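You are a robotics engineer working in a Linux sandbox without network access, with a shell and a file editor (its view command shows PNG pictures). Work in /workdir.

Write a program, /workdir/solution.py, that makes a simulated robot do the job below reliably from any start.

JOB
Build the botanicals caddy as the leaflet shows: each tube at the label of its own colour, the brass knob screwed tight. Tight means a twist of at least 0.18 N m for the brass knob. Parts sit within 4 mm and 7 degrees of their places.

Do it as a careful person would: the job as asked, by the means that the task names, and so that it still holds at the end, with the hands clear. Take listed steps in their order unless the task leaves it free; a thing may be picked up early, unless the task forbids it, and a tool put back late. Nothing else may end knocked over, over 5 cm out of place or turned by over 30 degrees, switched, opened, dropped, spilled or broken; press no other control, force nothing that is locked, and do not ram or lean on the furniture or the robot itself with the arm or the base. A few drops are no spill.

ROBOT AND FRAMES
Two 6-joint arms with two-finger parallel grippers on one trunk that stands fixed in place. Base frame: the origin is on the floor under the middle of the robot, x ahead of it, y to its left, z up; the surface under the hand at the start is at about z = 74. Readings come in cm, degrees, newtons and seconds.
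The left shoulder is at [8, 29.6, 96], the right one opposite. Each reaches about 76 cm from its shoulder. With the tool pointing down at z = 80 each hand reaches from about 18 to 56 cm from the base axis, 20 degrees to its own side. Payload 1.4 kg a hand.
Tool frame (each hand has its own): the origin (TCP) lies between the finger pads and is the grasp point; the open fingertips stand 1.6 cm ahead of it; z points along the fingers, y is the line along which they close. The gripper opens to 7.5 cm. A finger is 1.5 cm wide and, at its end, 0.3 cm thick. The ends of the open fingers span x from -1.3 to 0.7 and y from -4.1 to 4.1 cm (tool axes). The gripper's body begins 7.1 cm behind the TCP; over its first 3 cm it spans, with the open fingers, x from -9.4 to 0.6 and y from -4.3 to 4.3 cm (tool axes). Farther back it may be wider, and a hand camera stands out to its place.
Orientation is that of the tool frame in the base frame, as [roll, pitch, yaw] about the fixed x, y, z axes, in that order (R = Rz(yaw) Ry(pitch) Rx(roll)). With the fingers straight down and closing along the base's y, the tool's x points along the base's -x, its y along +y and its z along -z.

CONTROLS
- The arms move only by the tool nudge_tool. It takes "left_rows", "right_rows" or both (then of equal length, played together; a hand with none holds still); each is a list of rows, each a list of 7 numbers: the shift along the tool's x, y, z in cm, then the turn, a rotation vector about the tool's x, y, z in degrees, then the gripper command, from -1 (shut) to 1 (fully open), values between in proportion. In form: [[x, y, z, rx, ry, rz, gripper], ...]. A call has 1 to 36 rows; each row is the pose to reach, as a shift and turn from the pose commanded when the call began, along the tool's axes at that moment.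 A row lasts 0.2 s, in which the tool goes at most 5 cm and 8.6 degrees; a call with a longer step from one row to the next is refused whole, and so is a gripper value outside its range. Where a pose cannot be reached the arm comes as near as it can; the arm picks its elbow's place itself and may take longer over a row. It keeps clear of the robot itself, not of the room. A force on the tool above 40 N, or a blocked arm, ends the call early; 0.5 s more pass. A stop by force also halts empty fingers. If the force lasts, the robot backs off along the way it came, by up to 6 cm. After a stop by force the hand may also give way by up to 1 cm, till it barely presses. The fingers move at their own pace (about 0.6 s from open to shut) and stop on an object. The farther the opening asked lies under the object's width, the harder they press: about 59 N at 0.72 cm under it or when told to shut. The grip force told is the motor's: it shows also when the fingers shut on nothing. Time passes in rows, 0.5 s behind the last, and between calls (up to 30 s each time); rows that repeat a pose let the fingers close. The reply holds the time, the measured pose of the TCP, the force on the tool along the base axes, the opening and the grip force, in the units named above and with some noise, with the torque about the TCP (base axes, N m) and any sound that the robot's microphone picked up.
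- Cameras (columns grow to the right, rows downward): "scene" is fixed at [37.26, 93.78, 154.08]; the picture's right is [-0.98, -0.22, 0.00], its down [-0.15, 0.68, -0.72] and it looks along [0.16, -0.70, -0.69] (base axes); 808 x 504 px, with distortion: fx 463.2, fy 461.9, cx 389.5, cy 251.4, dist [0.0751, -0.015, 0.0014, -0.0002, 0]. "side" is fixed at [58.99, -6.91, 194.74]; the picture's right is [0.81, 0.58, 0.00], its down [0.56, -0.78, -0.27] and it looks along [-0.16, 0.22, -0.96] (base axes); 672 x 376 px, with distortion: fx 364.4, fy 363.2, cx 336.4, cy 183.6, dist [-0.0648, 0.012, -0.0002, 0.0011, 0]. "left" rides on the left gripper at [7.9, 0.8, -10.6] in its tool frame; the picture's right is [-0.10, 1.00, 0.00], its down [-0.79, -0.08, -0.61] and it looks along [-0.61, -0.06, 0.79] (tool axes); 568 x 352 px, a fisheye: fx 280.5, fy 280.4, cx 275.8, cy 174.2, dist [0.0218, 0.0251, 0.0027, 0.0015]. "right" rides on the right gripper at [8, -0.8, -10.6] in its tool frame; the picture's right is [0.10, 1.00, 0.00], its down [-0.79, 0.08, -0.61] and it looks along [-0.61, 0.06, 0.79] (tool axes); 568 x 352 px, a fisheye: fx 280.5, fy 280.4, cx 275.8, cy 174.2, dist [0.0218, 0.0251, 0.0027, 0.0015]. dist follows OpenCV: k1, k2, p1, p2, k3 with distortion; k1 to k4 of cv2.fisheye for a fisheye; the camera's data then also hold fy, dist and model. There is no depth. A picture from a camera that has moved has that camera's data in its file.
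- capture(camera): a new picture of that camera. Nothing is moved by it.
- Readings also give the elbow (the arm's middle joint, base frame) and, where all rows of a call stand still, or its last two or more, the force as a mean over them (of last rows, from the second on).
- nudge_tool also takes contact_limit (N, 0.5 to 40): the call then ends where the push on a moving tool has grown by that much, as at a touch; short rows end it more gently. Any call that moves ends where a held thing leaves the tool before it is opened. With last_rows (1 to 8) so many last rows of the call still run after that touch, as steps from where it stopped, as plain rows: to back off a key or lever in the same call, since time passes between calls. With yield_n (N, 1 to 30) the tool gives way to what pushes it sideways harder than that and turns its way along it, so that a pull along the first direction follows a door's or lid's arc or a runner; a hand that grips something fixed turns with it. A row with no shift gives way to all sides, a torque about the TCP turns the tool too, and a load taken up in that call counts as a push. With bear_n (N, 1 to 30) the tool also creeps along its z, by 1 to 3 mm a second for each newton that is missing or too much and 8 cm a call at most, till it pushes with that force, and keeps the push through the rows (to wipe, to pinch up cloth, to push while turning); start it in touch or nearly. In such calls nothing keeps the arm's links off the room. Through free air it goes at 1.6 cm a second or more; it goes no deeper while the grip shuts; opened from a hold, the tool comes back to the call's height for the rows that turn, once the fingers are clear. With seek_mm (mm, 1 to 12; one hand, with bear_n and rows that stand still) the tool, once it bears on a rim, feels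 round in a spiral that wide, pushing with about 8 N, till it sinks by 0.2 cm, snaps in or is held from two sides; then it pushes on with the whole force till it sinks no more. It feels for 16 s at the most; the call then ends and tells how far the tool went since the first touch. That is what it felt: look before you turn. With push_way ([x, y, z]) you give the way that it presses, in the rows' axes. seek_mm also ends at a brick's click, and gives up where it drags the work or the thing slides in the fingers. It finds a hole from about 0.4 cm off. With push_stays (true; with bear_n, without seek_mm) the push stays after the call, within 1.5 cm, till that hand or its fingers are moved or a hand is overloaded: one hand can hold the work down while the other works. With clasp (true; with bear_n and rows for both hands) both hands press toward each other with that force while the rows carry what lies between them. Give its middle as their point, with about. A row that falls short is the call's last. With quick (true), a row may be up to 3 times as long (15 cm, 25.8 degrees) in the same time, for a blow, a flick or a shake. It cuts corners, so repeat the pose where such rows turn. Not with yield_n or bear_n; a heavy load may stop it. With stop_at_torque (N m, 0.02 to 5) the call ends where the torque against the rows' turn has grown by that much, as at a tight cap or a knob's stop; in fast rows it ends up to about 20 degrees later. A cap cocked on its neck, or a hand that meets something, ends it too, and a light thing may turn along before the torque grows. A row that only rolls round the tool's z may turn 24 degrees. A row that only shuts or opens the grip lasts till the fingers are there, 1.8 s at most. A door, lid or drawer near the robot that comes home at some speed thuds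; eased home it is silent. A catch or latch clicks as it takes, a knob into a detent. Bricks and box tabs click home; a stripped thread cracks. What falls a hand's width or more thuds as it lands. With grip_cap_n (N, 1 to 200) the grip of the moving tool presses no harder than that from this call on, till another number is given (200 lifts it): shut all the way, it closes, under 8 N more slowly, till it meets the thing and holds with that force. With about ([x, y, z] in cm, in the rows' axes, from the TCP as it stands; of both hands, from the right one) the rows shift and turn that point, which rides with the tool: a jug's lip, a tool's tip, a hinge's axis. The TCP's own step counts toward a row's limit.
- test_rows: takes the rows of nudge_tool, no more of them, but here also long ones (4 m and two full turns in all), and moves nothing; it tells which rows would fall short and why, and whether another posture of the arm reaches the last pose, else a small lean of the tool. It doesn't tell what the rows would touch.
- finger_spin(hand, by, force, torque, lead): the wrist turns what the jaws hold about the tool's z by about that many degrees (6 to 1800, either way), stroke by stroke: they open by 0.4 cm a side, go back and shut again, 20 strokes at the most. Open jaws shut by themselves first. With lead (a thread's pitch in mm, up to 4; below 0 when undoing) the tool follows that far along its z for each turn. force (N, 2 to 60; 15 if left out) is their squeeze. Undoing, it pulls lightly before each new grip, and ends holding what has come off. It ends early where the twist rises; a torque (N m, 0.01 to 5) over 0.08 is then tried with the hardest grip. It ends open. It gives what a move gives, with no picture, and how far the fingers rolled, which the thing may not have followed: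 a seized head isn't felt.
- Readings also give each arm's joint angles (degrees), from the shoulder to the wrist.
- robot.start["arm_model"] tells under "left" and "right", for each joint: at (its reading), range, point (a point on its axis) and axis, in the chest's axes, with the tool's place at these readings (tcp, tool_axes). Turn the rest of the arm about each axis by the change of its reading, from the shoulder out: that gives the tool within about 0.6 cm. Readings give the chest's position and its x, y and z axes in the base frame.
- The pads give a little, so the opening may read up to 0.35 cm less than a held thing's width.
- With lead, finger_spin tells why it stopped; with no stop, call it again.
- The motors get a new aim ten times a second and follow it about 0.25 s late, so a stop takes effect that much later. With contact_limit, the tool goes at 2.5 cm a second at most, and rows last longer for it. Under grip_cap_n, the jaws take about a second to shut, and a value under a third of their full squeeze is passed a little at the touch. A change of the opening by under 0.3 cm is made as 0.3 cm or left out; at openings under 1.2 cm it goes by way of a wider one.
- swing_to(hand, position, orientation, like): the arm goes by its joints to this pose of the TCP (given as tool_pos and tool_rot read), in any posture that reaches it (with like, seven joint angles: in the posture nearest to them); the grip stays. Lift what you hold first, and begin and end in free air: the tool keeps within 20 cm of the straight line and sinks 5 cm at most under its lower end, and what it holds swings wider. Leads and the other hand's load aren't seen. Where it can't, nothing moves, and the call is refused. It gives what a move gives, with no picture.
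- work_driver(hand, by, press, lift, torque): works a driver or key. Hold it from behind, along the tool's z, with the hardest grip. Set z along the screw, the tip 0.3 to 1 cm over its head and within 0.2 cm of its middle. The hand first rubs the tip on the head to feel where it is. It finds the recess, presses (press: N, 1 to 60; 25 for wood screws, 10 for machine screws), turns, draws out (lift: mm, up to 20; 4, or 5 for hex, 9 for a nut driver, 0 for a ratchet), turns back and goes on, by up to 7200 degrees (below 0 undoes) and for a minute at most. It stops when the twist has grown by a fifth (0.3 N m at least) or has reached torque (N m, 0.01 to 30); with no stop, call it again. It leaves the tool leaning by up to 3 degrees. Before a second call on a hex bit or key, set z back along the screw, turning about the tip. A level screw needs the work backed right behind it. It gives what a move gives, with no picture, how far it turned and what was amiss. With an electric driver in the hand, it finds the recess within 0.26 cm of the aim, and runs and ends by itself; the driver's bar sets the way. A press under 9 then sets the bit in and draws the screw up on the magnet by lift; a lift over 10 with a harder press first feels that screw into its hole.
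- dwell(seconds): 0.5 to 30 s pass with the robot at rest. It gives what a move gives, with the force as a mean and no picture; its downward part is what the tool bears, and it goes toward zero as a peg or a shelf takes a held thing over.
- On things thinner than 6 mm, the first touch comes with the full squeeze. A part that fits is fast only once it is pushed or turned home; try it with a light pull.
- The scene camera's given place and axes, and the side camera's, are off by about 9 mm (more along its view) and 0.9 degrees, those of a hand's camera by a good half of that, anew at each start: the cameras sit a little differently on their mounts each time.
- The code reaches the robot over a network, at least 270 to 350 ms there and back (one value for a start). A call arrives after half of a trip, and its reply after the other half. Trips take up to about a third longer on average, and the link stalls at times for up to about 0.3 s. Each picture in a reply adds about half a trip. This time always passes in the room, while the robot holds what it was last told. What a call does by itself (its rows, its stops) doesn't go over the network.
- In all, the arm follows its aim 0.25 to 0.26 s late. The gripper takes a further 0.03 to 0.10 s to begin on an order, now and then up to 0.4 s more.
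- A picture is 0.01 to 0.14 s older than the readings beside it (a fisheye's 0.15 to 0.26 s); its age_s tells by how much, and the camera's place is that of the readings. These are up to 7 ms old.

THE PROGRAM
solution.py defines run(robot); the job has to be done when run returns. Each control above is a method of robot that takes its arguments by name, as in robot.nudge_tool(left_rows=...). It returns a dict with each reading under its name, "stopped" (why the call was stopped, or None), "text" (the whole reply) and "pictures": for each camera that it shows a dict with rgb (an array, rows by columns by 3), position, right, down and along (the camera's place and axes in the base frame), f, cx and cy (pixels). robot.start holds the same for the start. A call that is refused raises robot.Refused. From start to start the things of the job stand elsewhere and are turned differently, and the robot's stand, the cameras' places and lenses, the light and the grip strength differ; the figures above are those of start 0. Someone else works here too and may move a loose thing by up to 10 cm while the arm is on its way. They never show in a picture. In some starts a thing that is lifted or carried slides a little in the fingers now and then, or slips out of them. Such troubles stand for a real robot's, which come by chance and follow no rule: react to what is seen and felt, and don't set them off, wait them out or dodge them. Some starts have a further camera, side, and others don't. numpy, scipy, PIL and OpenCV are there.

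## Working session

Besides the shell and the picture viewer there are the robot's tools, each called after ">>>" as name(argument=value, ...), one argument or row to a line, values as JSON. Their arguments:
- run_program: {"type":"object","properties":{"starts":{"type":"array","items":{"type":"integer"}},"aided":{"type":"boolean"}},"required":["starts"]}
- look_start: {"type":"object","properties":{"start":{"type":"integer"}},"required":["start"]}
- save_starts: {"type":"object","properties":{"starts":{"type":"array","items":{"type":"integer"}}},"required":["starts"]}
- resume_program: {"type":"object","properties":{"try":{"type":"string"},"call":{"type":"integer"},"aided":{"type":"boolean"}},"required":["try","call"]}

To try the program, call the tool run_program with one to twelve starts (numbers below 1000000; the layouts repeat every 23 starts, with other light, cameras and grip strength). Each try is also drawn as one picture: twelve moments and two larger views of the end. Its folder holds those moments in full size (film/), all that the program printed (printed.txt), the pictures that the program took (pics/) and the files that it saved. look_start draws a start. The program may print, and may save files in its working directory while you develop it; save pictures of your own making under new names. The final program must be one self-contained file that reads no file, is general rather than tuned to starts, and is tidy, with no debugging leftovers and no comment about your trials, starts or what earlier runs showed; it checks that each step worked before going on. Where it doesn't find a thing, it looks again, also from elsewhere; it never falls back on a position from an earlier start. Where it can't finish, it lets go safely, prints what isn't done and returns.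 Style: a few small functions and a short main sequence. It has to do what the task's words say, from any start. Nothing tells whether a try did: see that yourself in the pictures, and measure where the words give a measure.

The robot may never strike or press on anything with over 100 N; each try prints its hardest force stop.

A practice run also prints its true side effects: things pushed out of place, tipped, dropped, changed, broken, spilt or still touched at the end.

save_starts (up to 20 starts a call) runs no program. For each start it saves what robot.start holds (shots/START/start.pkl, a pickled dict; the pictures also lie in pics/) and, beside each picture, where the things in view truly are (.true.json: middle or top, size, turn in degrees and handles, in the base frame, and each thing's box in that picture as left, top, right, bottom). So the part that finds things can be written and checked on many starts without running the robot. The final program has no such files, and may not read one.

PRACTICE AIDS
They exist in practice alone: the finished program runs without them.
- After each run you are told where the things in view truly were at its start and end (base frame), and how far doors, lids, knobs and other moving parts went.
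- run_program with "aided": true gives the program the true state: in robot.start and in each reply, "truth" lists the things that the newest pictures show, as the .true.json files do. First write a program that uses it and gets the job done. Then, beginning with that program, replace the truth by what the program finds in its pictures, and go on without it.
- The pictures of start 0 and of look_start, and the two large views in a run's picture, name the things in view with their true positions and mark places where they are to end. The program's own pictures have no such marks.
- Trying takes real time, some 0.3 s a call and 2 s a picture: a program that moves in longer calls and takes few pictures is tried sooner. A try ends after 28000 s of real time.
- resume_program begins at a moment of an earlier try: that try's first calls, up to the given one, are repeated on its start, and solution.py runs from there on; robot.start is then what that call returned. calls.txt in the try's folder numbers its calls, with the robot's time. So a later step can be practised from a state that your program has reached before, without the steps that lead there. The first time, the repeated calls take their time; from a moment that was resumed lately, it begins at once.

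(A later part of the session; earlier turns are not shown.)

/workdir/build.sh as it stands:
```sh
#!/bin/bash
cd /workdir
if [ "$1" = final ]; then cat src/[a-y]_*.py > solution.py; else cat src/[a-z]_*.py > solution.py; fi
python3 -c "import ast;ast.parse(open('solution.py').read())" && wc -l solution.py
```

View /workdir/runs/033_start1001/film.png

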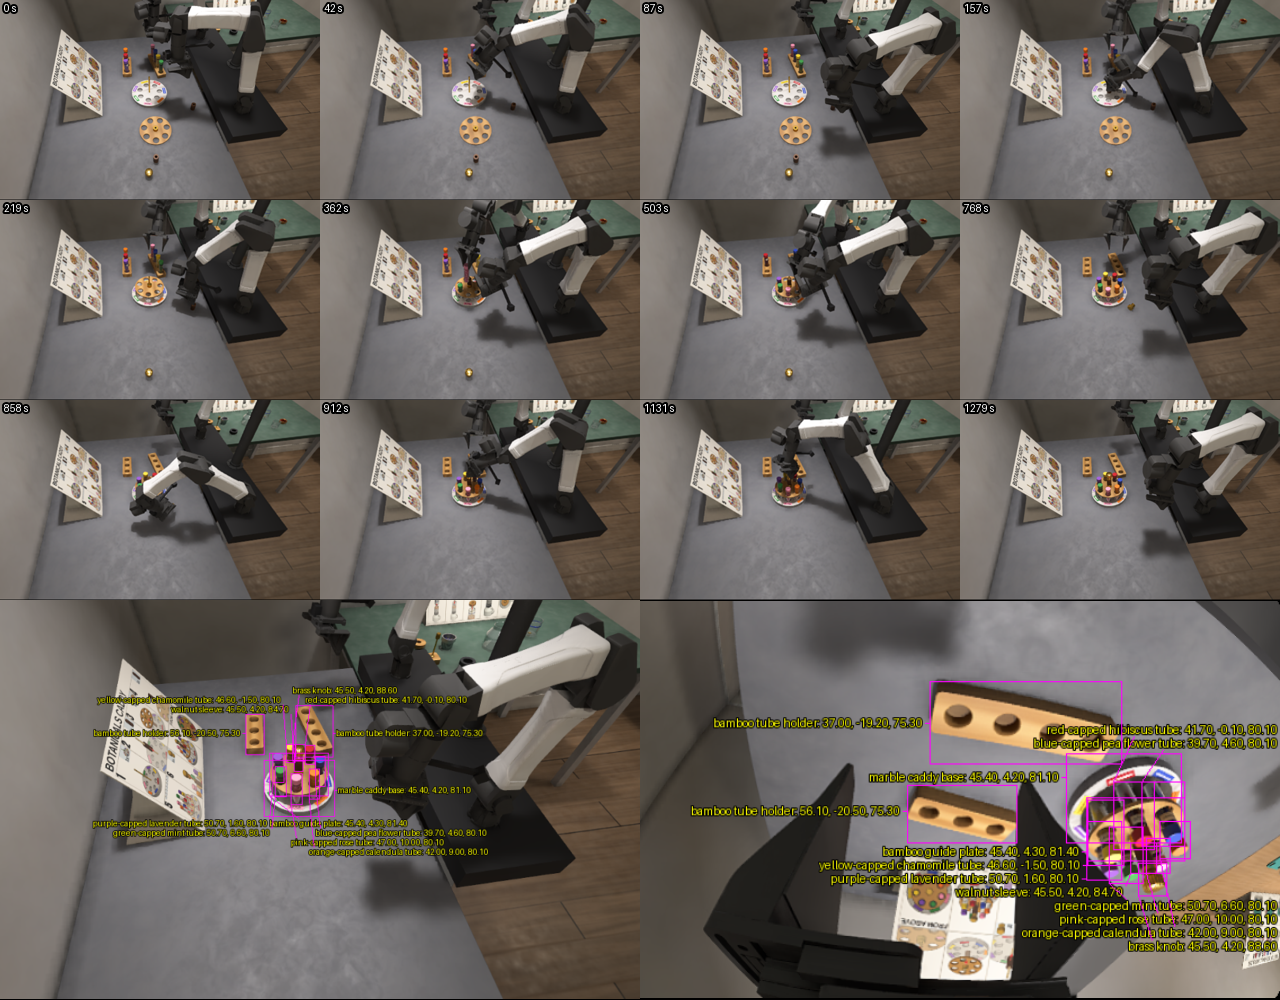

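>>> run_program(
  starts=[1012,1013,1014,1015,1016,1017,1018,1019,1020,1021,1022,1023],
)

```text
start 1012: the program ran to its end; ended at 1251 s after 597 calls; force stops 0; side effects: none; picture: runs/034_start1012/film.png
truly, at the start (base frame, cm): marble caddy base middle [48.7, 12.3, 81.1], turned -122.0 degrees; walnut sleeve middle [42.9, 31.1, 76.1], turned -167.0 degrees; walnut sleeve middle [58.6, 33.9, 76.1], turned -139.0 degrees; bamboo guide plate middle [60.0, 57.7, 75.2], turned 174.0 degrees; blue-capped pea flower tube middle [47.2, -22.0, 79.8], turned -114.0 degrees; red-capped hibiscus tube middle [60.2, -13.6, 79.8], turned -127.0 degrees; yellow-capped chamomile tube middle [47.0, -16.4, 79.8], turned -96.0 degrees; purple-capped lavender tube middle [62.2, -8.3, 79.8], turned -109.0 degrees; green-capped mint tube middle [46.9, -10.8, 79.8], turned -78.0 degrees; pink-capped rose tube middle [47.3, -27.6, 79.8], turned -69.0 degrees; orange-capped calendula tube middle [58.2, -18.8, 79.8], turned -82.0 degrees; brass knob middle [64.7, 30.3, 75.8], turned 163.0 degrees; bamboo tube holder middle [47.1, -19.2, 75.3], turned -89.0 degrees
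truly, at the end (base frame, cm): marble caddy base middle [48.7, 12.3, 81.1], turned -122.0 degrees; walnut sleeve middle [48.7, 12.3, 84.7], turned -170.0 degrees; walnut sleeve middle [48.8, 12.2, 78.1], turned -144.0 degrees; bamboo guide plate middle [48.8, 12.3, 81.4], turned 136.0 degrees; blue-capped pea flower tube middle [43.8, 15.4, 80.1], turned -76.0 degrees; red-capped hibiscus tube middle [43.3, 10.4, 80.1], turned -97.0 degrees; yellow-capped chamomile tube middle [47.0, 6.8, 80.1], turned -75.0 degrees; purple-capped lavender tube middle [51.9, 7.5, 80.1], turned -106.0 degrees; green-capped mint tube middle [54.5, 11.8, 80.1], turned -24.0 degrees; pink-capped rose tube middle [52.7, 16.3, 80.1], turned -22.0 degrees; orange-capped calendula tube middle [48.0, 18.1, 80.1], turned -95.0 degrees; brass knob middle [48.7, 12.3, 88.6], turned 128.0 degrees; bamboo tube holder middle [47.1, -19.2, 75.3], turned -88.0 degrees; bamboo tube holder middle [60.0, -13.7, 75.3], turned -110.0 degrees
The caddy is built and its knob is tight.

start 1013: the program ran to its end; ended at 1161 s after 566 calls; force stops 0; side effects: none; picture: runs/034_start1013/film.png
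truly, at the start (base frame, cm): marble caddy base middle [48.1, 4.8, 81.1], turned -90.0 degrees; walnut sleeve middle [66.1, 24.4, 76.1], turned -111.0 degrees; walnut sleeve middle [32.7, 28.9, 76.1], turned 119.0 degrees; bamboo guide plate middle [48.9, 28.8, 75.2], turned -78.0 degrees; blue-capped pea flower tube middle [35.6, -22.6, 79.8], turned -152.0 degrees; red-capped hibiscus tube middle [54.7, -19.8, 79.8], turned -103.0 degrees; yellow-capped chamomile tube middle [39.0, -18.1, 79.8], turned -134.0 degrees; purple-capped lavender tube middle [54.4, -14.2, 79.8], turned -85.0 degrees; green-capped mint tube middle [42.4, -13.6, 79.8], turned -116.0 degrees; pink-capped rose tube middle [32.3, -27.0, 79.8], turned -107.0 degrees; orange-capped calendula tube middle [54.9, -25.4, 79.8], turned -58.0 degrees; brass knob middle [63.0, 37.2, 75.8], turned 131.0 degrees; bamboo tube holder middle [37.3, -20.3, 75.3], turned -127.0 degrees; bamboo tube holder middle [54.7, -19.8, 75.3], turned -87.0 degrees; leaflet middle [72.8, -6.3, 87.3], turned -88.0 degrees
truly, at the end (base frame, cm): marble caddy base middle [48.1, 4.8, 81.1], turned -90.0 degrees; walnut sleeve middle [48.3, 4.7, 78.1], turned -137.0 degrees; walnut sleeve middle [48.2, 4.8, 84.7], turned 86.0 degrees; bamboo guide plate middle [48.2, 4.7, 81.4], turned -90.0 degrees; blue-capped pea flower tube middle [42.5, 4.8, 80.1], turned -127.0 degrees; red-capped hibiscus tube middle [44.7, 0.3, 80.1], turned -86.0 degrees; yellow-capped chamomile tube middle [49.5, -1.0, 80.1], turned -121.0 degrees; purple-capped lavender tube middle [53.5, 2.3, 80.2], turned -43.0 degrees; green-capped mint tube middle [53.3, 7.3, 80.1], turned -116.0 degrees; pink-capped rose tube middle [49.5, 10.5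, 80.1], turned -56.0 degrees; orange-capped calendula tube middle [44.7, 9.3, 80.1], turned -14.0 degrees; brass knob middle [48.2, 4.8, 88.6], turned 77.0 degrees; bamboo tube holder middle [37.3, -20.3, 75.3], turned -127.0 degrees; bamboo tube holder middle [54.7, -19.8, 75.3], turned -88.0 degrees
The caddy is built and its knob is tight.

start 1014: the program ran to its end; ended at 1185 s after 549 calls; force stops 0; side effects: none; picture: runs/034_start1014/film.png
truly, at the start (base frame, cm): marble caddy base middle [52.3, -1.7, 81.1], turned -90.0 degrees; walnut sleeve middle [42.1, 36.6, 76.1], turned -78.0 degrees; walnut sleeve middle [55.2, 39.4, 76.1], turned 154.0 degrees; bamboo guide plate middle [48.7, 23.5, 75.2], turned -78.0 degrees; blue-capped pea flower tube middle [36.5, -25.9, 79.8], turned -108.0 degrees; red-capped hibiscus tube middle [49.6, -26.5, 79.8], turned -96.0 degrees; yellow-capped chamomile tube middle [35.8, -20.4, 79.8], turned -90.0 degrees; purple-capped lavender tube middle [48.7, -21.0, 79.8], turned -78.0 degrees; green-capped mint tube middle [35.1, -14.8, 79.8], turned -72.0 degrees; pink-capped rose tube middle [37.2, -31.5, 79.8], turned -63.0 degrees; orange-capped calendula tube middle [50.6, -32.1, 79.8], turned -51.0 degrees; brass knob middle [69.9, 39.9, 75.8], turned 51.0 degrees; bamboo tube holder middle [36.2, -23.1, 75.3], turned -83.0 degrees; bamboo tube holder middle [49.6, -26.5, 75.3], turned -80.0 degrees
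truly, at the end (base frame, cm): marble caddy base middle [52.2, -1.7, 81.1], turned -90.0 degrees; walnut sleeve middle [52.3, -1.7, 84.7], turned -121.0 degrees; walnut sleeve middle [52.3, -1.7, 78.1], turned 79.0 degrees; bamboo guide plate middle [52.3, -1.8, 81.4], turned -90.0 degrees; blue-capped pea flower tube middle [46.4, -1.6, 80.1], turned -91.0 degrees; red-capped hibiscus tube middle [48.7, -6.2, 80.1], turned -71.0 degrees; yellow-capped chamomile tube middle [53.7, -7.5, 80.1], turned -82.0 degrees; purple-capped lavender tube middle [57.6, -4.2, 80.1], turned -44.0 degrees; green-capped mint tube middle [57.5, 0.9, 80.1], turned -63.0 degrees; pink-capped rose tube middle [53.4, 3.9, 80.1], turned -11.0 degrees; orange-capped calendula tube middle [48.6, 2.8, 80.1], turned -25.0 degrees; brass knob middle [52.3, -1.7, 88.6], turned -6.0 degrees; bamboo tube holder middle [36.1, -23.2, 75.3], turned -83.0 degrees; bamboo tube holder middle [49.4, -26.5, 75.3], turned -80.0 degrees
The caddy is built and its knob is tight.

start 1015: the program ran to its end; ended at 1197 s after 575 calls; force stops 0; side effects: none; picture: runs/034_start1015/film.png
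truly, at the start (base frame, cm): marble caddy base middle [57.7, 0.4, 81.1], turned 87.0 degrees; walnut sleeve middle [42.4, 48.2, 76.1], turned 169.0 degrees; walnut sleeve middle [63.2, 36.9, 76.1], turned 17.0 degrees; bamboo guide plate middle [43.6, 26.0, 75.2], turned 7.0 degrees; blue-capped pea flower tube middle [40.1, -21.8, 79.8], turned -96.0 degrees; red-capped hibiscus tube middle [55.1, -22.8, 79.8], turned -120.0 degrees; yellow-capped chamomile tube middle [38.3, -16.5, 79.8], turned -78.0 degrees; purple-capped lavender tube middle [56.5, -17.4, 79.8], turned -102.0 degrees; green-capped mint tube middle [36.5, -11.2, 79.8], turned -60.0 degrees; pink-capped rose tube middle [41.9, -27.1, 79.8], turned -51.0 degrees; orange-capped calendula tube middle [53.8, -28.3, 79.8], turned -75.0 degrees; brass knob middle [61.7, 19.7, 75.8], turned -46.0 degrees; bamboo tube holder middle [39.2, -19.2, 75.3], turned -71.0 degrees
truly, at the end (base frame, cm): marble caddy base middle [57.6, 0.4, 81.1], turned 87.0 degrees; walnut sleeve middle [57.6, 0.4, 84.7], turned 112.0 degrees; walnut sleeve middle [57.6, 0.4, 78.1], turned -6.0 degrees; bamboo guide plate middle [57.6, 0.4, 81.4], turned -17.0 degrees; blue-capped pea flower tube middle [63.5, 0.2, 80.1], turned -47.0 degrees; red-capped hibiscus tube middle [61.4, 4.7, 80.1], turned -62.0 degrees; yellow-capped chamomile tube middle [56.7, 6.1, 80.1], turned -73.0 degrees; purple-capped lavender tube middle [52.5, 3.3, 80.1], turned -79.0 degrees; green-capped mint tube middle [52.2, -1.8, 80.1], turned -55.0 degrees; pink-capped rose tube middle [56.1, -5.2, 80.1], turned -29.0 degrees; orange-capped calendula tube middle [61.0, -4.3, 80.1], turned -70.0 degrees; brass knob middle [57.6, 0.4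, 88.6], turned -85.0 degrees; bamboo tube holder middle [39.0, -19.2, 75.3], turned -71.0 degrees; bamboo tube holder middle [54.9, -22.9, 75.3], turned -104.0 degrees
The caddy is built and its knob is tight.

start 1016: the program ran to its end; ended at 1204 s after 568 calls; force stops 0; side effects: none; picture: runs/034_start1016/film.png
truly, at the start (base frame, cm): marble caddy base middle [49.2, -1.2, 81.1], turned -88.0 degrees; walnut sleeve middle [54.7, 17.3, 76.1], turned -64.0 degrees; walnut sleeve middle [35.6, 38.3, 76.1], turned 80.0 degrees; bamboo guide plate middle [34.3, 22.2, 75.2], turned -66.0 degrees; blue-capped pea flower tube middle [40.8, -31.4, 79.8], turned -116.0 degrees; red-capped hibiscus tube middle [52.3, -27.6, 79.8], turned -114.0 degrees; yellow-capped chamomile tube middle [40.9, -25.8, 79.8], turned -98.0 degrees; purple-capped lavender tube middle [53.1, -22.1, 79.8], turned -96.0 degrees; green-capped mint tube middle [41.0, -20.2, 79.8], turned -80.0 degrees; pink-capped rose tube middle [40.7, -37.0, 79.8], turned -71.0 degrees; orange-capped calendula tube middle [51.5, -33.1, 79.8], turned -69.0 degrees; brass knob middle [43.8, 42.4, 75.8], turned 107.0 degrees; bamboo tube holder middle [40.9, -28.6, 75.3], turned -91.0 degrees; bamboo tube holder middle [52.3, -27.6, 75.3], turned -98.0 degrees
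truly, at the end (base frame, cm): marble caddy base middle [49.2, -1.1, 81.1], turned -88.0 degrees; walnut sleeve middle [49.2, -1.1, 78.1], turned -79.0 degrees; walnut sleeve middle [49.2, -1.2, 84.7], turned 23.0 degrees; bamboo guide plate middle [49.2, -1.1, 81.4], turned -89.0 degrees; blue-capped pea flower tube middle [43.5, -1.2, 80.1], turned -81.0 degrees; red-capped hibiscus tube middle [45.8, -5.7, 80.1], turned -87.0 degrees; yellow-capped chamomile tube middle [50.7, -6.6, 80.1], turned -80.0 degrees; purple-capped lavender tube middle [54.5, -3.4, 80.1], turned -44.0 degrees; green-capped mint tube middle [54.4, 1.5, 80.1], turned -62.0 degrees; pink-capped rose tube middle [50.5, 4.5, 80.1], turned -18.0 degrees; orange-capped calendula tube middle [45.7, 3.3, 80.1], turned -34.0 degrees; brass knob middle [49.3, -1.1, 88.6], turned 44.0 degrees; bamboo tube holder middle [40.8, -28.6, 75.3], turned -91.0 degrees; bamboo tube holder middle [52.3, -27.6, 75.3], turned -98.0 degrees
The caddy is built and its knob is tight.

start 1017: the program ran to its end; ended at 1201 s after 560 calls; force stops 0; side effects: none; picture: runs/034_start1017/film.png
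truly, at the start (base frame, cm): marble caddy base middle [48.1, 5.5, 81.1], turned -87.0 degrees; walnut sleeve middle [38.7, 22.6, 76.1], turned 145.0 degrees; walnut sleeve middle [35.2, 41.0, 76.1], turned -39.0 degrees; bamboo guide plate middle [59.8, 38.7, 75.2], turned -89.0 degrees; blue-capped pea flower tube middle [34.6, -24.9, 79.8], turned -142.0 degrees; red-capped hibiscus tube middle [60.2, -21.2, 79.8], turned -122.0 degrees; yellow-capped chamomile tube middle [37.1, -19.9, 79.8], turned -124.0 degrees; purple-capped lavender tube middle [61.8, -15.8, 79.8], turned -104.0 degrees; green-capped mint tube middle [39.7, -14.9, 79.8], turned -106.0 degrees; pink-capped rose tube middle [32.0, -29.9, 79.8], turned -97.0 degrees; orange-capped calendula tube middle [58.7, -26.6, 79.8], turned -77.0 degrees; brass knob middle [64.5, 17.7, 75.8], turned 152.0 degrees; bamboo tube holder middle [35.9, -22.4, 75.3], turned -117.0 degrees; bamboo tube holder middle [60.2, -21.2, 75.3], turned -106.0 degrees
truly, at the end (base frame, cm): marble caddy base middle [48.1, 5.5, 81.1], turned -87.0 degrees; walnut sleeve middle [48.2, 5.5, 84.7], turned -91.0 degrees; bamboo guide plate middle [48.1, 5.5, 81.4], turned -139.0 degrees; blue-capped pea flower tube middle [42.3, 5.3, 80.1], turned -112.0 degrees; red-capped hibiscus tube middle [44.8, 0.9, 80.1], turned -93.0 degrees; yellow-capped chamomile tube middle [49.7, -0.1, 80.1], turned -121.0 degrees; purple-capped lavender tube middle [53.6, 3.2, 80.1], turned -84.0 degrees; green-capped mint tube middle [53.3, 8.3, 80.1], turned -111.0 degrees; pink-capped rose tube middle [49.2, 11.3, 80.1], turned -42.0 degrees; orange-capped calendula tube middle [44.4, 9.9, 80.1], turned -31.0 degrees; brass knob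 middle [48.1, 5.5, 88.6], turned 120.0 degrees; bamboo tube holder middle [35.8, -22.4, 75.3], turned -117.0 degrees; bamboo tube holder middle [60.0, -21.3, 75.3], turned -106.0 degrees
The caddy is built and its knob is tight.

start 1018: the program ran to its end; ended at 1353 s after 629 calls; force stops 0; side effects: none; picture: runs/034_start1018/film.png
truly, at the start (base frame, cm): marble caddy base middle [49.4, 5.0, 81.1], turned -102.0 degrees; walnut sleeve middle [38.4, 30.2, 76.1], turned -76.0 degrees; walnut sleeve middle [41.6, 39.0, 76.1], turned 47.0 degrees; bamboo guide plate middle [55.9, 32.0, 75.2], turned 90.0 degrees; blue-capped pea flower tube middle [43.5, -28.0, 79.8], turned -121.0 degrees; red-capped hibiscus tube middle [55.1, -21.4, 79.8], turned -121.0 degrees; yellow-capped chamomile tube middle [44.1, -22.4, 79.8], turned -103.0 degrees; purple-capped lavender tube middle [56.5, -16.0, 79.8], turned -103.0 degrees; green-capped mint tube middle [44.7, -16.8, 79.8], turned -85.0 degrees; pink-capped rose tube middle [42.9, -33.5, 79.8], turned -76.0 degrees; orange-capped calendula tube middle [53.7, -26.8, 79.8], turned -76.0 degrees; brass knob middle [56.0, 51.6, 75.8], turned 107.0 degrees; bamboo tube holder middle [43.8, -25.2, 75.3], turned -96.0 degrees
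truly, at the end (base frame, cm): marble caddy base middle [49.5, 5.0, 81.1], turned -102.0 degrees; walnut sleeve middle [49.5, 5.1, 84.7], turned -89.0 degrees; walnut sleeve middle [49.6, 5.0, 78.1], turned 18.0 degrees; bamboo guide plate middle [49.6, 5.1, 81.4], turned 103.0 degrees; blue-capped pea flower tube middle [43.9, 6.4, 80.1], turned -83.0 degrees; red-capped hibiscus tube middle [45.1, 1.4, 80.1], turned -90.0 degrees; yellow-capped chamomile tube middle [49.6, -0.7, 80.1], turned -82.0 degrees; purple-capped lavender tube middle [54.2, 1.5, 80.1], turned -99.0 degrees; green-capped mint tube middle [55.2, 6.4, 80.1], turned -63.0 degrees; pink-capped rose tube middle [52.0, 10.4, 80.1], turned -12.0 degrees; orange-capped calendula tube middle [46.9, 10.3, 80.1], turned -37.0 degrees; brass knob middle [49.5, 5.0, 88.6], turned 33.0 degrees; bamboo tube holder middle [43.8, -25.2, 75.3], turned -96.0 degrees; bamboo tube holder middle [54.9, -21.4, 75.3], turned -105.0 degrees
Looking again: the guide plate is not in the fingers.
The caddy is built and its knob is tight.

start 1019: the program ran to its end; ended at 1257 s after 610 calls; force stops 0; side effects: none; picture: runs/034_start1019/film.png
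truly, at the start (base frame, cm): marble caddy base middle [52.5, 4.2, 81.1], turned -93.0 degrees; walnut sleeve middle [43.4, 45.4, 76.1], turned -167.0 degrees; walnut sleeve middle [50.6, 44.7, 76.1], turned -81.0 degrees; bamboo guide plate middle [37.6, 26.3, 75.2], turned -95.0 degrees; blue-capped pea flower tube middle [41.0, -24.2, 79.8], turned -96.0 degrees; red-capped hibiscus tube middle [54.6, -17.1, 79.8], turned -130.0 degrees; yellow-capped chamomile tube middle [39.2, -18.9, 79.8], turned -78.0 degrees; purple-capped lavender tube middle [56.9, -12.0, 79.8], turned -112.0 degrees; green-capped mint tube middle [37.4, -13.6, 79.8], turned -60.0 degrees; pink-capped rose tube middle [42.7, -29.5, 79.8], turned -51.0 degrees; orange-capped calendula tube middle [52.3, -22.2, 79.8], turned -85.0 degrees; brass knob middle [58.0, 42.1, 75.8], turned 170.0 degrees; bamboo tube holder middle [40.1, -21.6, 75.3], turned -71.0 degrees; bamboo tube holder middle [54.6, -17.1, 75.3], turned -114.0 degrees
truly, at the end (base frame, cm): marble caddy base middle [52.5, 4.2, 81.1], turned -93.0 degrees; walnut sleeve middle [52.6, 4.3, 84.7], turned 159.0 degrees; bamboo guide plate middle [52.6, 4.3, 81.4], turned -144.0 degrees; blue-capped pea flower tube middle [46.7, 4.7, 80.1], turned -73.0 degrees; red-capped hibiscus tube middle [48.7, -0.2, 80.1], turned -117.0 degrees; yellow-capped chamomile tube middle [53.6, -1.4, 80.1], turned -73.0 degrees; purple-capped lavender tube middle [57.6, 1.4, 80.1], turned -106.0 degrees; green-capped mint tube middle [57.9, 6.4, 80.1], turned -51.0 degrees; pink-capped rose tube middle [54.3, 9.9, 80.1], turned -45.0 degrees; orange-capped calendula tube middle [49.2, 9.0, 80.1], turned -62.0 degrees; brass knob middle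 [52.6, 4.2, 88.6], turned 118.0 degrees; bamboo tube holder middle [40.0, -21.6, 75.3], turned -72.0 degrees; bamboo tube holder middle [54.1, -16.7, 75.3], turned -115.0 degrees
Looking again: the red tube is not in the fingers.
The caddy is built and its knob is tight.

start 1020: the program ran to its end; ended at 1198 s after 573 calls; force stops 0; side effects: none; picture: runs/034_start1020/film.png
truly, at the start (base frame, cm): marble caddy base middle [47.0, 4.4, 81.1], turned -180.0 degrees; walnut sleeve middle [39.6, 31.7, 76.1], turned 69.0 degrees; walnut sleeve middle [57.5, 49.3, 76.1], turned 74.0 degrees; bamboo guide plate middle [62.0, 26.6, 75.2], turned -76.0 degrees; blue-capped pea flower tube middle [44.9, -22.4, 79.8], turned -115.0 degrees; red-capped hibiscus tube middle [61.0, -22.4, 79.8], turned -83.0 degrees; yellow-capped chamomile tube middle [44.9, -16.8, 79.8], turned -97.0 degrees; purple-capped lavender tube middle [58.8, -17.3, 79.8], turned -65.0 degrees; green-capped mint tube middle [44.8, -11.2, 79.8], turned -79.0 degrees; pink-capped rose tube middle [44.9, -28.0, 79.8], turned -70.0 degrees; orange-capped calendula tube middle [63.2, -27.6, 79.8], turned -38.0 degrees; brass knob middle [56.3, 41.1, 75.8], turned 27.0 degrees; bamboo tube holder middle [44.9, -19.6, 75.3], turned -90.0 degrees; bamboo valve holder middle [-7.0, -53.7, 75.1], turned 180.0 degrees; bamboo lid middle [-6.0, -65.7, 74.9], turned -180.0 degrees
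truly, at the end (base frame, cm): marble caddy base middle [47.1, 4.4, 81.1], turned -180.0 degrees; walnut sleeve middle [47.1, 4.3, 84.7], turned 46.0 degrees; walnut sleeve middle [47.0, 4.3, 78.1], turned 40.0 degrees; bamboo guide plate middle [47.0, 4.3, 81.4], turned -77.0 degrees; blue-capped pea flower tube middle [47.1, 10.2, 80.1], turned -50.0 degrees; red-capped hibiscus tube middle [42.5, 8.0, 80.1], turned -62.0 degrees; yellow-capped chamomile tube middle [41.5, 3.1, 80.1], turned -75.0 degrees; purple-capped lavender tube middle [44.7, -0.8, 80.1], turned -53.0 degrees; green-capped mint tube middle [49.7, -0.8, 80.1], turned -58.0 degrees; pink-capped rose tube middle [52.7, 3.2, 80.1], turned -23.0 degrees; orange-capped calendula tube middle [51.6, 8.0, 80.1], turned -16.0 degrees; brass knob middle [47.1, 4.3, 88.6], turned -38.0 degrees; bamboo tube holder middle [44.8, -19.6, 75.3], turned -90.0 degrees; bamboo tube holder middle [60.8, -22.5, 75.3], turned -67.0 degrees
The caddy is built and its knob is tight.

start 1021: the program ran to its end; ended at 1381 s after 655 calls; force stops 0; side effects: none; picture: runs/034_start1021/film.png
truly, at the start (base frame, cm): marble caddy base middle [55.3, 5.0, 81.1], turned 75.0 degrees; walnut sleeve middle [40.7, 33.9, 76.1], turned 117.0 degrees; walnut sleeve middle [49.7, 50.5, 76.1], turned 41.0 degrees; bamboo guide plate middle [57.8, 29.1, 75.2], turned 81.0 degrees; blue-capped pea flower tube middle [37.6, -25.0, 79.8], turned -106.0 degrees; red-capped hibiscus tube middle [62.1, -20.4, 79.8], turned -83.0 degrees; yellow-capped chamomile tube middle [36.7, -19.5, 79.8], turned -88.0 degrees; purple-capped lavender tube middle [59.9, -15.3, 79.8], turned -65.0 degrees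; green-capped mint tube middle [35.8, -13.9, 79.8], turned -70.0 degrees; pink-capped rose tube middle [38.4, -30.5, 79.8], turned -61.0 degrees; orange-capped calendula tube middle [64.3, -25.6, 79.8], turned -38.0 degrees; brass knob middle [55.0, 42.8, 75.8], turned -167.0 degrees; bamboo tube holder middle [37.1, -22.2, 75.3], turned -81.0 degrees
truly, at the end (base frame, cm): marble caddy base middle [55.4, 5.0, 81.1], turned 75.0 degrees; walnut sleeve middle [55.3, 5.0, 84.7], turned 87.0 degrees; bamboo guide plate middle [55.4, 5.0, 81.4], turned 75.0 degrees; blue-capped pea flower tube middle [60.9, 3.5, 80.1], turned -69.0 degrees; red-capped hibiscus tube middle [60.0, 8.4, 80.1], turned -62.0 degrees; yellow-capped chamomile tube middle [55.5, 10.8, 80.1], turned -94.0 degrees; purple-capped lavender tube middle [51.0, 8.8, 80.1], turned -49.0 degrees; green-capped mint tube middle [49.7, 4.0, 80.1], turned -60.0 degrees; pink-capped rose tube middle [52.6, -0.1, 80.1], turned -33.0 degrees; orange-capped calendula tube middle [57.6, -0.2, 80.1], turned -16.0 degrees; brass knob middle [55.3, 5.0, 88.6], turned 134.0 degrees; bamboo tube holder middle [37.0, -22.3, 75.3], turned -81.0 degrees; bamboo tube holder middle [61.6, -20.5, 75.3], turned -70.0 degrees
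Looking again: the orange tube is not in the fingers.
The caddy is built and its knob is tight.

start 1022: the program ran to its end; ended at 1257 s after 620 calls; force stops 0; side effects: none; picture: runs/034_start1022/film.png
truly, at the start (base frame, cm): marble caddy base middle [63.0, -3.4, 81.1], turned -179.0 degrees; walnut sleeve middle [33.0, 34.0, 76.1], turned -118.0 degrees; walnut sleeve middle [52.1, 41.4, 76.1], turned 126.0 degrees; bamboo guide plate middle [51.5, 21.8, 75.2], turned -103.0 degrees; blue-capped pea flower tube middle [36.6, -22.4, 79.8], turned -96.0 degrees; red-capped hibiscus tube middle [59.6, -24.1, 79.8], turned -139.0 degrees; yellow-capped chamomile tube middle [34.8, -17.1, 79.8], turned -78.0 degrees; purple-capped lavender tube middle [62.7, -19.4, 79.8], turned -121.0 degrees; green-capped mint tube middle [33.0, -11.8, 79.8], turned -60.0 degrees; pink-capped rose tube middle [38.4, -27.7, 79.8], turned -51.0 degrees; orange-capped calendula tube middle [56.5, -28.7, 79.8], turned -94.0 degrees; brass knob middle [68.2, 20.8, 75.8], turned -75.0 degrees; bamboo tube holder middle [35.7, -19.7, 75.3], turned -71.0 degrees; bamboo tube holder middle [59.6, -24.1, 75.3], turned -123.0 degrees
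truly, at the end (base frame, cm): marble caddy base middle [63.0, -3.5, 81.1], turned -179.0 degrees; walnut sleeve middle [63.0, -3.6, 84.7], turned 155.0 degrees; walnut sleeve middle [63.0, -3.5, 78.1], turned 79.0 degrees; bamboo guide plate middle [63.0, -3.6, 81.4], turned -128.0 degrees; blue-capped pea flower tube middle [62.9, 2.3, 80.1], turned -125.0 degrees; red-capped hibiscus tube middle [58.5, 0.0, 80.1], turned -117.0 degrees; yellow-capped chamomile tube middle [57.4, -4.8, 80.1], turned -72.0 degrees; purple-capped lavender tube middle [60.7, -8.8, 80.1], turned -117.0 degrees; green-capped mint tube middle [65.7, -8.7, 80.1], turned -72.0 degrees; pink-capped rose tube middle [68.7, -4.7, 80.1], turned -56.0 degrees; orange-capped calendula tube middle [67.5, 0.2, 80.1], turned -64.0 degrees; brass knob middle [63.0, -3.5, 88.6], turned -106.0 degrees; bamboo tube holder middle [35.6, -19.8, 75.3], turned -71.0 degrees; bamboo tube holder middle [59.3, -24.2, 75.3], turned -124.0 degrees
The caddy is built and its knob is tight.

start 1023: the program ran to its end; ended at 1292 s after 581 calls; force stops 0; side effects: none; picture: runs/034_start1023/film.png
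truly, at the start (base frame, cm): marble caddy base middle [45.3, 5.0, 81.1], turned -163.0 degrees; walnut sleeve middle [77.9, 30.5, 76.1], turned 54.0 degrees; walnut sleeve middle [60.9, 15.9, 76.1], turned -116.0 degrees; bamboo guide plate middle [56.4, 27.8, 75.2], turned 84.0 degrees; blue-capped pea flower tube middle [51.3, -23.4, 79.8], turned -85.0 degrees; red-capped hibiscus tube middle [71.3, -9.0, 79.8], turned -124.0 degrees; yellow-capped chamomile tube middle [48.5, -18.5, 79.8], turned -67.0 degrees; purple-capped lavender tube middle [73.1, -3.7, 79.8], turned -106.0 degrees; green-capped mint tube middle [45.7, -13.7, 79.8], turned -49.0 degrees; pink-capped rose tube middle [54.1, -28.2, 79.8], turned -40.0 degrees; orange-capped calendula tube middle [69.6, -14.3, 79.8], turned -79.0 degrees; brass knob middle [59.7, 41.9, 75.8], turned 36.0 degrees; bamboo valve holder middle [-7.0, -53.7, 75.1], turned 180.0 degrees; bamboo tube holder middle [49.9, -21.0, 75.3], turned -60.0 degrees; bamboo lid middle [-6.0, -65.7, 74.9], turned -180.0 degrees
truly, at the end (base frame, cm): marble caddy base middle [45.3, 4.9, 81.1], turned -163.0 degrees; walnut sleeve middle [45.3, 4.8, 78.1], turned 39.0 degrees; walnut sleeve middle [45.3, 4.9, 84.7], turned -139.0 degrees; bamboo guide plate middle [45.3, 4.8, 81.4], turned 43.0 degrees; blue-capped pea flower tube middle [43.5, 10.4, 80.1], turned -80.0 degrees; red-capped hibiscus tube middle [39.9, 6.9, 80.1], turned -96.0 degrees; yellow-capped chamomile tube middle [40.4, 2.1, 80.1], turned -36.0 degrees; purple-capped lavender tube middle [44.6, -0.8, 80.1], turned -94.0 degrees; green-capped mint tube middle [49.4, 0.6, 80.1], turned -45.0 degrees; pink-capped rose tube middle [51.0, 5.3, 80.1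], turned -35.0 degrees; orange-capped calendula tube middle [48.5, 9.8, 80.1], turned -48.0 degrees; brass knob middle [45.3, 4.9, 88.6], turned -19.0 degrees; bamboo tube holder middle [49.8, -21.0, 75.3], turned -60.0 degrees
Looking again: the guide plate is not in the fingers.
The caddy is built and its knob is tight.
```

```bash
cd /workdir && cat > tmp/chk2.py <<'EOF'
import numpy as np
D={1012:((48.7,12.3,-122),[(43.8,15.4),(43.3,10.4),(47.0,6.8),(51.9,7.5),(54.5,11.8),(52.7,16.3),(48.0,18.1)],136),
1013:((48.1,4.8,-90),[(42.5,4.8),(44.7,0.3),(49.5,-1.0),(53.5,2.3),(53.3,7.3),(49.5,10.5),(44.7,9.3)],-90),
1014:((52.2,-1.7,-90),[(46.4,-1.6),(48.7,-6.2),(53.7,-7.5),(57.6,-4.2),(57.5,0.9),(53.4,3.9),(48.6,2.8)],-90),
1015:((57.6,0.4,87),[(63.5,0.2),(61.4,4.7),(56.7,6.1),(52.5,3.3),(52.2,-1.8),(56.1,-5.2),(61.0,-4.3)],-17),
1016:((49.2,-1.1,-88),[(43.5,-1.2),(45.8,-5.7),(50.7,-6.6),(54.5,-3.4),(54.4,1.5),(50.5,4.5),(45.7,3.3)],-89),
1017:((48.1,5.5,-87),[(42.3,5.3),(44.8,0.9),(49.7,-0.1),(53.6,3.2),(53.3,8.3),(49.2,11.3),(44.4,9.9)],-139),
1018:((49.5,5.0,-102),[(43.9,6.4),(45.1,1.4),(49.6,-0.7),(54.2,1.5),(55.2,6.4),(52.0,10.4),(46.9,10.3)],103),
1019:((52.5,4.2,-93),[(46.7,4.7),(48.7,-0.2),(53.6,-1.4),(57.6,1.4),(57.9,6.4),(54.3,9.9),(49.2,9.0)],-144),
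1020:((47.1,4.4,-180),[(47.1,10.2),(42.5,8.0),(41.5,3.1),(44.7,-0.8),(49.7,-0.8),(52.7,3.2),(51.6,8.0)],-77),
1021:((55.4,5.0,75),[(60.9,3.5),(60.0,8.4),(55.5,10.8),(51.0,8.8),(49.7,4.0),(52.6,-0.1),(57.6,-0.2)],75),
1022:((63.0,-3.5,-179),[(62.9,2.3),(58.5,0.0),(57.4,-4.8),(60.7,-8.8),(65.7,-8.7),(68.7,-4.7),(67.5,0.2)],-128),
1023:((45.3,4.9,-163),[(43.5,10.4),(39.9,6.9),(40.4,2.1),(44.6,-0.8),(49.4,0.6),(51.0,5.3),(48.5,9.8)],43)}
S=360/7
for k,((x,y,a),T,p) in D.items():
    w=x+1j*y+5.8*np.exp(1j*np.radians(a-90+S*np.arange(7))); t=np.array([complex(*q) for q in T])
    print(k,'worst tube mm',(abs(t-w)*10).max().round(1),'plate yaw off %.1f'%((p-a+S/2)%S-S/2))
EOF
python3 tmp/chk2.py
for s in 1018 1019 1021 1023; do echo $s; ls runs/034_start$s/pics | grep "scene.png" | tr '\n' ' '; echo; done
```

```text
1012 worst tube mm 2.0 plate yaw off 0.9
1013 worst tube mm 2.2 plate yaw off 0.0
1014 worst tube mm 2.5 plate yaw off 0.0
1015 worst tube mm 1.5 plate yaw off -1.1
1016 worst tube mm 2.7 plate yaw off -1.0
1017 worst tube mm 1.6 plate yaw off -0.6
1018 worst tube mm 2.1 plate yaw off -0.7
1019 worst tube mm 2.5 plate yaw off 0.4
1020 worst tube mm 1.2 plate yaw off 0.1
1021 worst tube mm 1.7 plate yaw off 0.0
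1022 worst tube mm 1.3 plate yaw off -0.4
1023 worst tube mm 1.8 plate yaw off 0.3
1018
000_scene.png 005_scene.png 049_scene.png 110_scene.png 
1019
000_scene.png 005_scene.png 049_scene.png 443_scene.png 
1021
000_scene.png 005_scene.png 049_scene.png 298_scene.png 
1023
000_scene.png 005_scene.png 049_scene.png 112_scene.png 
```

View /workdir/runs/034_start1021/film.png

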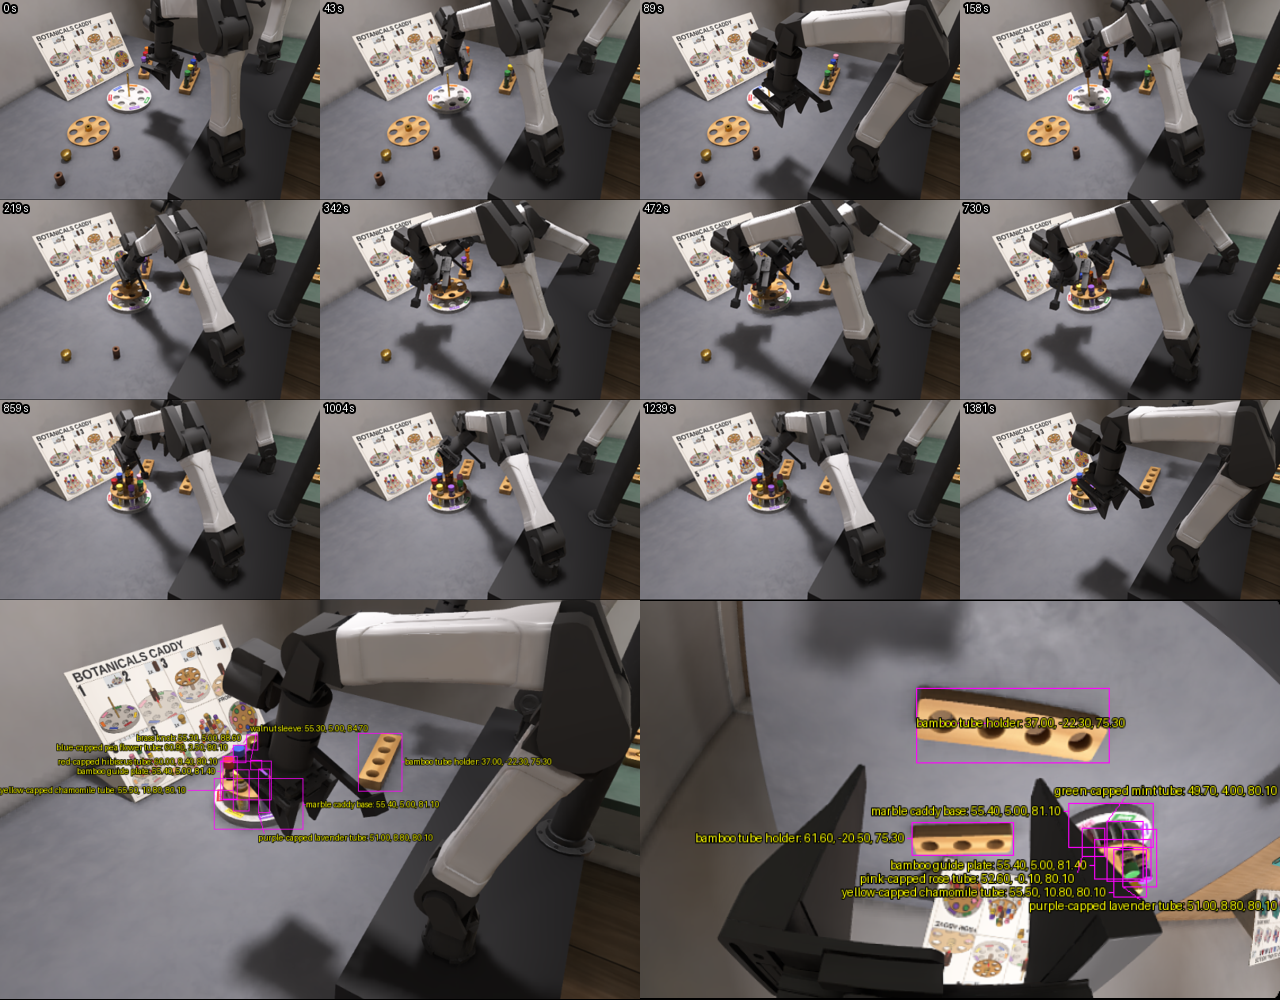

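```bash
cd /workdir && python3 - <<'EOF'
import cv2,glob,numpy as np
rows=[]
for s,n,c in ((1018,110,'left'),(1023,112,'left'),(1019,443,'right'),(1021,298,'right')):
    f=[p for k in range(n,n+5) for p in glob.glob(f'runs/034_start{s}/pics/{k:03d}_{c}.png')][0]
    im=cv2.imread(f); cv2.putText(im,f'{s} {f[-13:]}',(5,18),0,0.6,(0,255,255),2); rows.append(cv2.resize(im,(568,352)))
cv2.imwrite('tmp/a.png',np.vstack([np.hstack(rows[:2]),np.hstack(rows[2:])]))
EOF
for p in "1018 110" "1023 112" "1019 443" "1021 298"; do set -- $p; echo $1; awk -v n=$2 '$1>=n-14 && $1<=n' runs/034_start$1/calls.txt | tr '\n' ';'; echo; done
```

```text
1018
96 251.3 s dwell;97 251.7 s capture;98 254.2 s nudge_tool;99 256.0 s nudge_tool;100 258.5 s nudge_tool;101 264.3 s nudge_tool;102 269.6 s nudge_tool;103 270.9 s dwell;104 271.3 s capture;105 271.9 s capture;106 276.4 s nudge_tool;107 277.8 s dwell;108 278.1 s capture;109 278.7 s capture;110 281.3 s nudge_tool;
1023
98 257.4 s dwell;99 257.8 s capture;100 260.3 s nudge_tool;101 261.6 s nudge_tool;102 262.9 s nudge_tool;103 265.6 s nudge_tool;104 271.1 s nudge_tool;105 276.4 s nudge_tool;106 277.8 s dwell;107 278.1 s capture;108 278.7 s capture;109 281.4 s nudge_tool;110 282.7 s dwell;111 283.1 s capture;112 283.7 s capture;
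1019
429 820.5 s dwell;430 820.8 s capture;431 821.2 s capture;432 823.8 s nudge_tool;433 825.0 s nudge_tool;434 827.2 s nudge_tool;435 828.5 s dwell;436 828.8 s capture;437 829.2 s capture;438 835.5 s nudge_tool;439 842.7 s nudge_tool;440 844.0 s dwell;441 844.3 s capture;442 846.5 s nudge_tool;443 847.8 s dwell;
1021
284 594.4 s capture;285 595.0 s capture;286 599.4 s nudge_tool;287 600.6 s nudge_tool;288 603.7 s nudge_tool;289 605.0 s dwell;290 605.4 s capture;291 605.9 s capture;292 608.4 s nudge_tool;293 609.6 s nudge_tool;294 611.9 s nudge_tool;295 613.2 s dwell;296 613.6 s capture;297 614.1 s capture;298 621.9 s nudge_tool;
```

View /workdir/tmp/a.png

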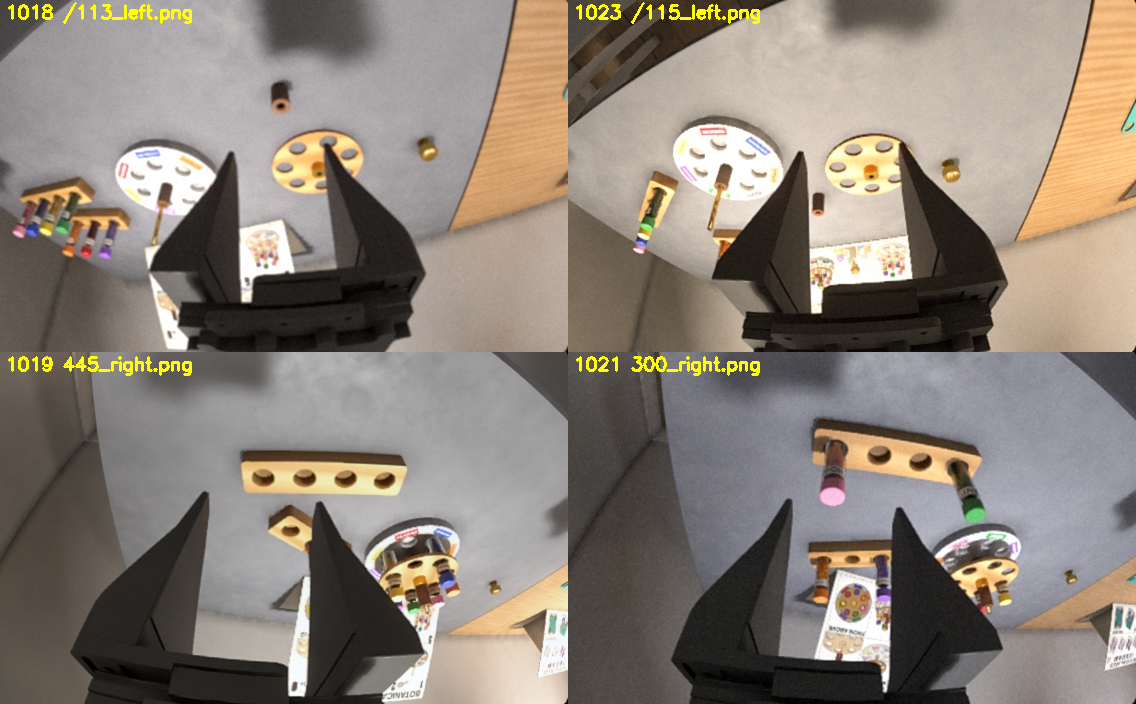

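```bash
cd /workdir && ls runs/033_start1001/pics | grep "png" | awk -F_ '$1>=400 && $1<=470' | tr '\n' ' '; echo; awk '$2>=725 && $2<=915' runs/033_start1001/calls.txt | sed 's/ s / /; s/nudge_tool/n/' | tr '\n' ';'; for p in "034_start1018 72 92" "034_start1023 72 92"; do set -- $p; echo; echo $1; awk -v a=$2 -v b=$3 '$1>=a && $1<=b' runs/$1/calls.txt | sed 's/ s / /; s/nudge_tool/n/'| tr '\n' ';'; done; echo; grep -h -B3 -A1 "not in the fingers" runs/02[68]*/log.txt | cut -c1-330
```

```text
401_right.png 408_left.png 409_right.png 412_left.png 413_right.png 421_left.png 422_right.png 427_left.png 428_right.png 434_left.png 435_right.png 439_left.png 442_left.png 453_scene.png 454_side.png 455_right.png 456_left.png 459_scene.png 460_side.png 461_right.png 462_left.png 467_scene.png 468_right.png 469_side.png 470_left.png 
385 725.2 n;386 726.4 n;387 728.7 n;388 730.0 dwell;389 730.3 capture;390 730.9 capture;391 736.6 n;392 744.4 n;393 745.7 dwell;394 746.0 capture;395 748.2 n;396 749.6 dwell;397 749.9 capture;398 752.3 n;399 754.1 n;400 756.5 n;401 761.8 n;402 763.2 n;403 767.7 n;404 768.8 swing_to;405 774.0 n;406 775.3 dwell;407 775.6 capture;408 776.2 capture;409 776.7 capture;410 777.2 capture;411 812.8 n;412 814.1 dwell;413 814.4 capture;414 815.0 capture;415 815.5 capture;416 816.0 capture;417 851.0 n;418 858.4 n;419 859.7 dwell;420 860.0 capture;421 860.6 capture;422 861.1 capture;423 861.6 capture;424 864.1 n;425 865.5 dwell;426 865.8 capture;427 866.3 capture;428 866.9 capture;429 867.4 capture;430 870.4 n;431 871.8 n;432 874.5 n;433 882.4 n;434 887.6 n;435 889.0 dwell;436 889.3 capture;437 889.8 capture;438 892.8 n;439 894.2 dwell;440 894.5 capture;441 895.1 capture;442 898.0 n;443 899.2 n;444 900.5 n;445 901.7 n;446 904.8 n;447 910.4 n;448 911.7 dwell;449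 912.1 capture;450 912.6 capture;
034_start1018
72 172.1 capture;73 172.7 capture;74 180.6 n;75 181.9 dwell;76 182.3 capture;77 184.8 n;78 186.2 dwell;79 186.5 capture;80 189.1 n;81 190.9 n;82 193.1 n;83 194.4 n;84 200.1 n;85 201.2 swing_to;86 206.4 n;87 207.8 dwell;88 208.2 capture;89 208.8 capture;90 209.4 capture;91 210.0 capture;92 245.6 n;
034_start1023
72 174.5 dwell;73 174.9 capture;74 175.5 capture;75 183.7 n;76 185.1 dwell;77 185.4 capture;78 187.7 n;79 189.1 dwell;80 189.6 capture;81 192.1 n;82 193.9 n;83 196.6 n;84 199.3 n;85 200.9 n;86 205.8 n;87 206.9 swing_to;88 212.2 n;89 213.6 dwell;90 214.0 capture;91 214.6 capture;92 215.2 capture;
  87  196.3    track guide plate ok 75 76 at [50.2  21.65 75.25] tilt 0.0 | err [ 0.17 -0.02  0.  ] tt 0 yawerr -0.2
  88  199.0 l stack_rod/persist/fetch/pick_up/move 6 [49.8 21.7 76.7] miss [ 0.08 -0.01  0.13] q [ 0.  -0.3  0.5 -0.9 -0.  -0.1] F [-0.3, -0.8, 0.8] [0.03, 0.07, 0.05] w 4.67
  89  200.8 l stack_rod/persist/fetch/pick_up/take/grip 1 [49.8 21.7 76.6]  F [-1.1, 0.5, 2.5] [0.04, 0.13, -0.02] w 2.44
  90  203.1 TROUBLE the guide plate is not in the fingers
  90  203.1 l stack_rod/persist/fetch/pick_up/move 9 [49.5 21.8 79.4] miss [-0.28  0.06 -0.27] q [ 0.   0.   0.6 -0.3  0.  -0. ] F [-1.4, 0.9, -2.0] [-0.02, -0.05, 0.02] w 0.0
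```

```bash
cd /workdir && cp solution.py bak/final_d73dd8.py && md5sum bak/final_d73dd8.py && ./build.sh
```

```text
d73dd8e239d074748f03902520c786e0  bak/final_d73dd8.py
1560 solution.py
```

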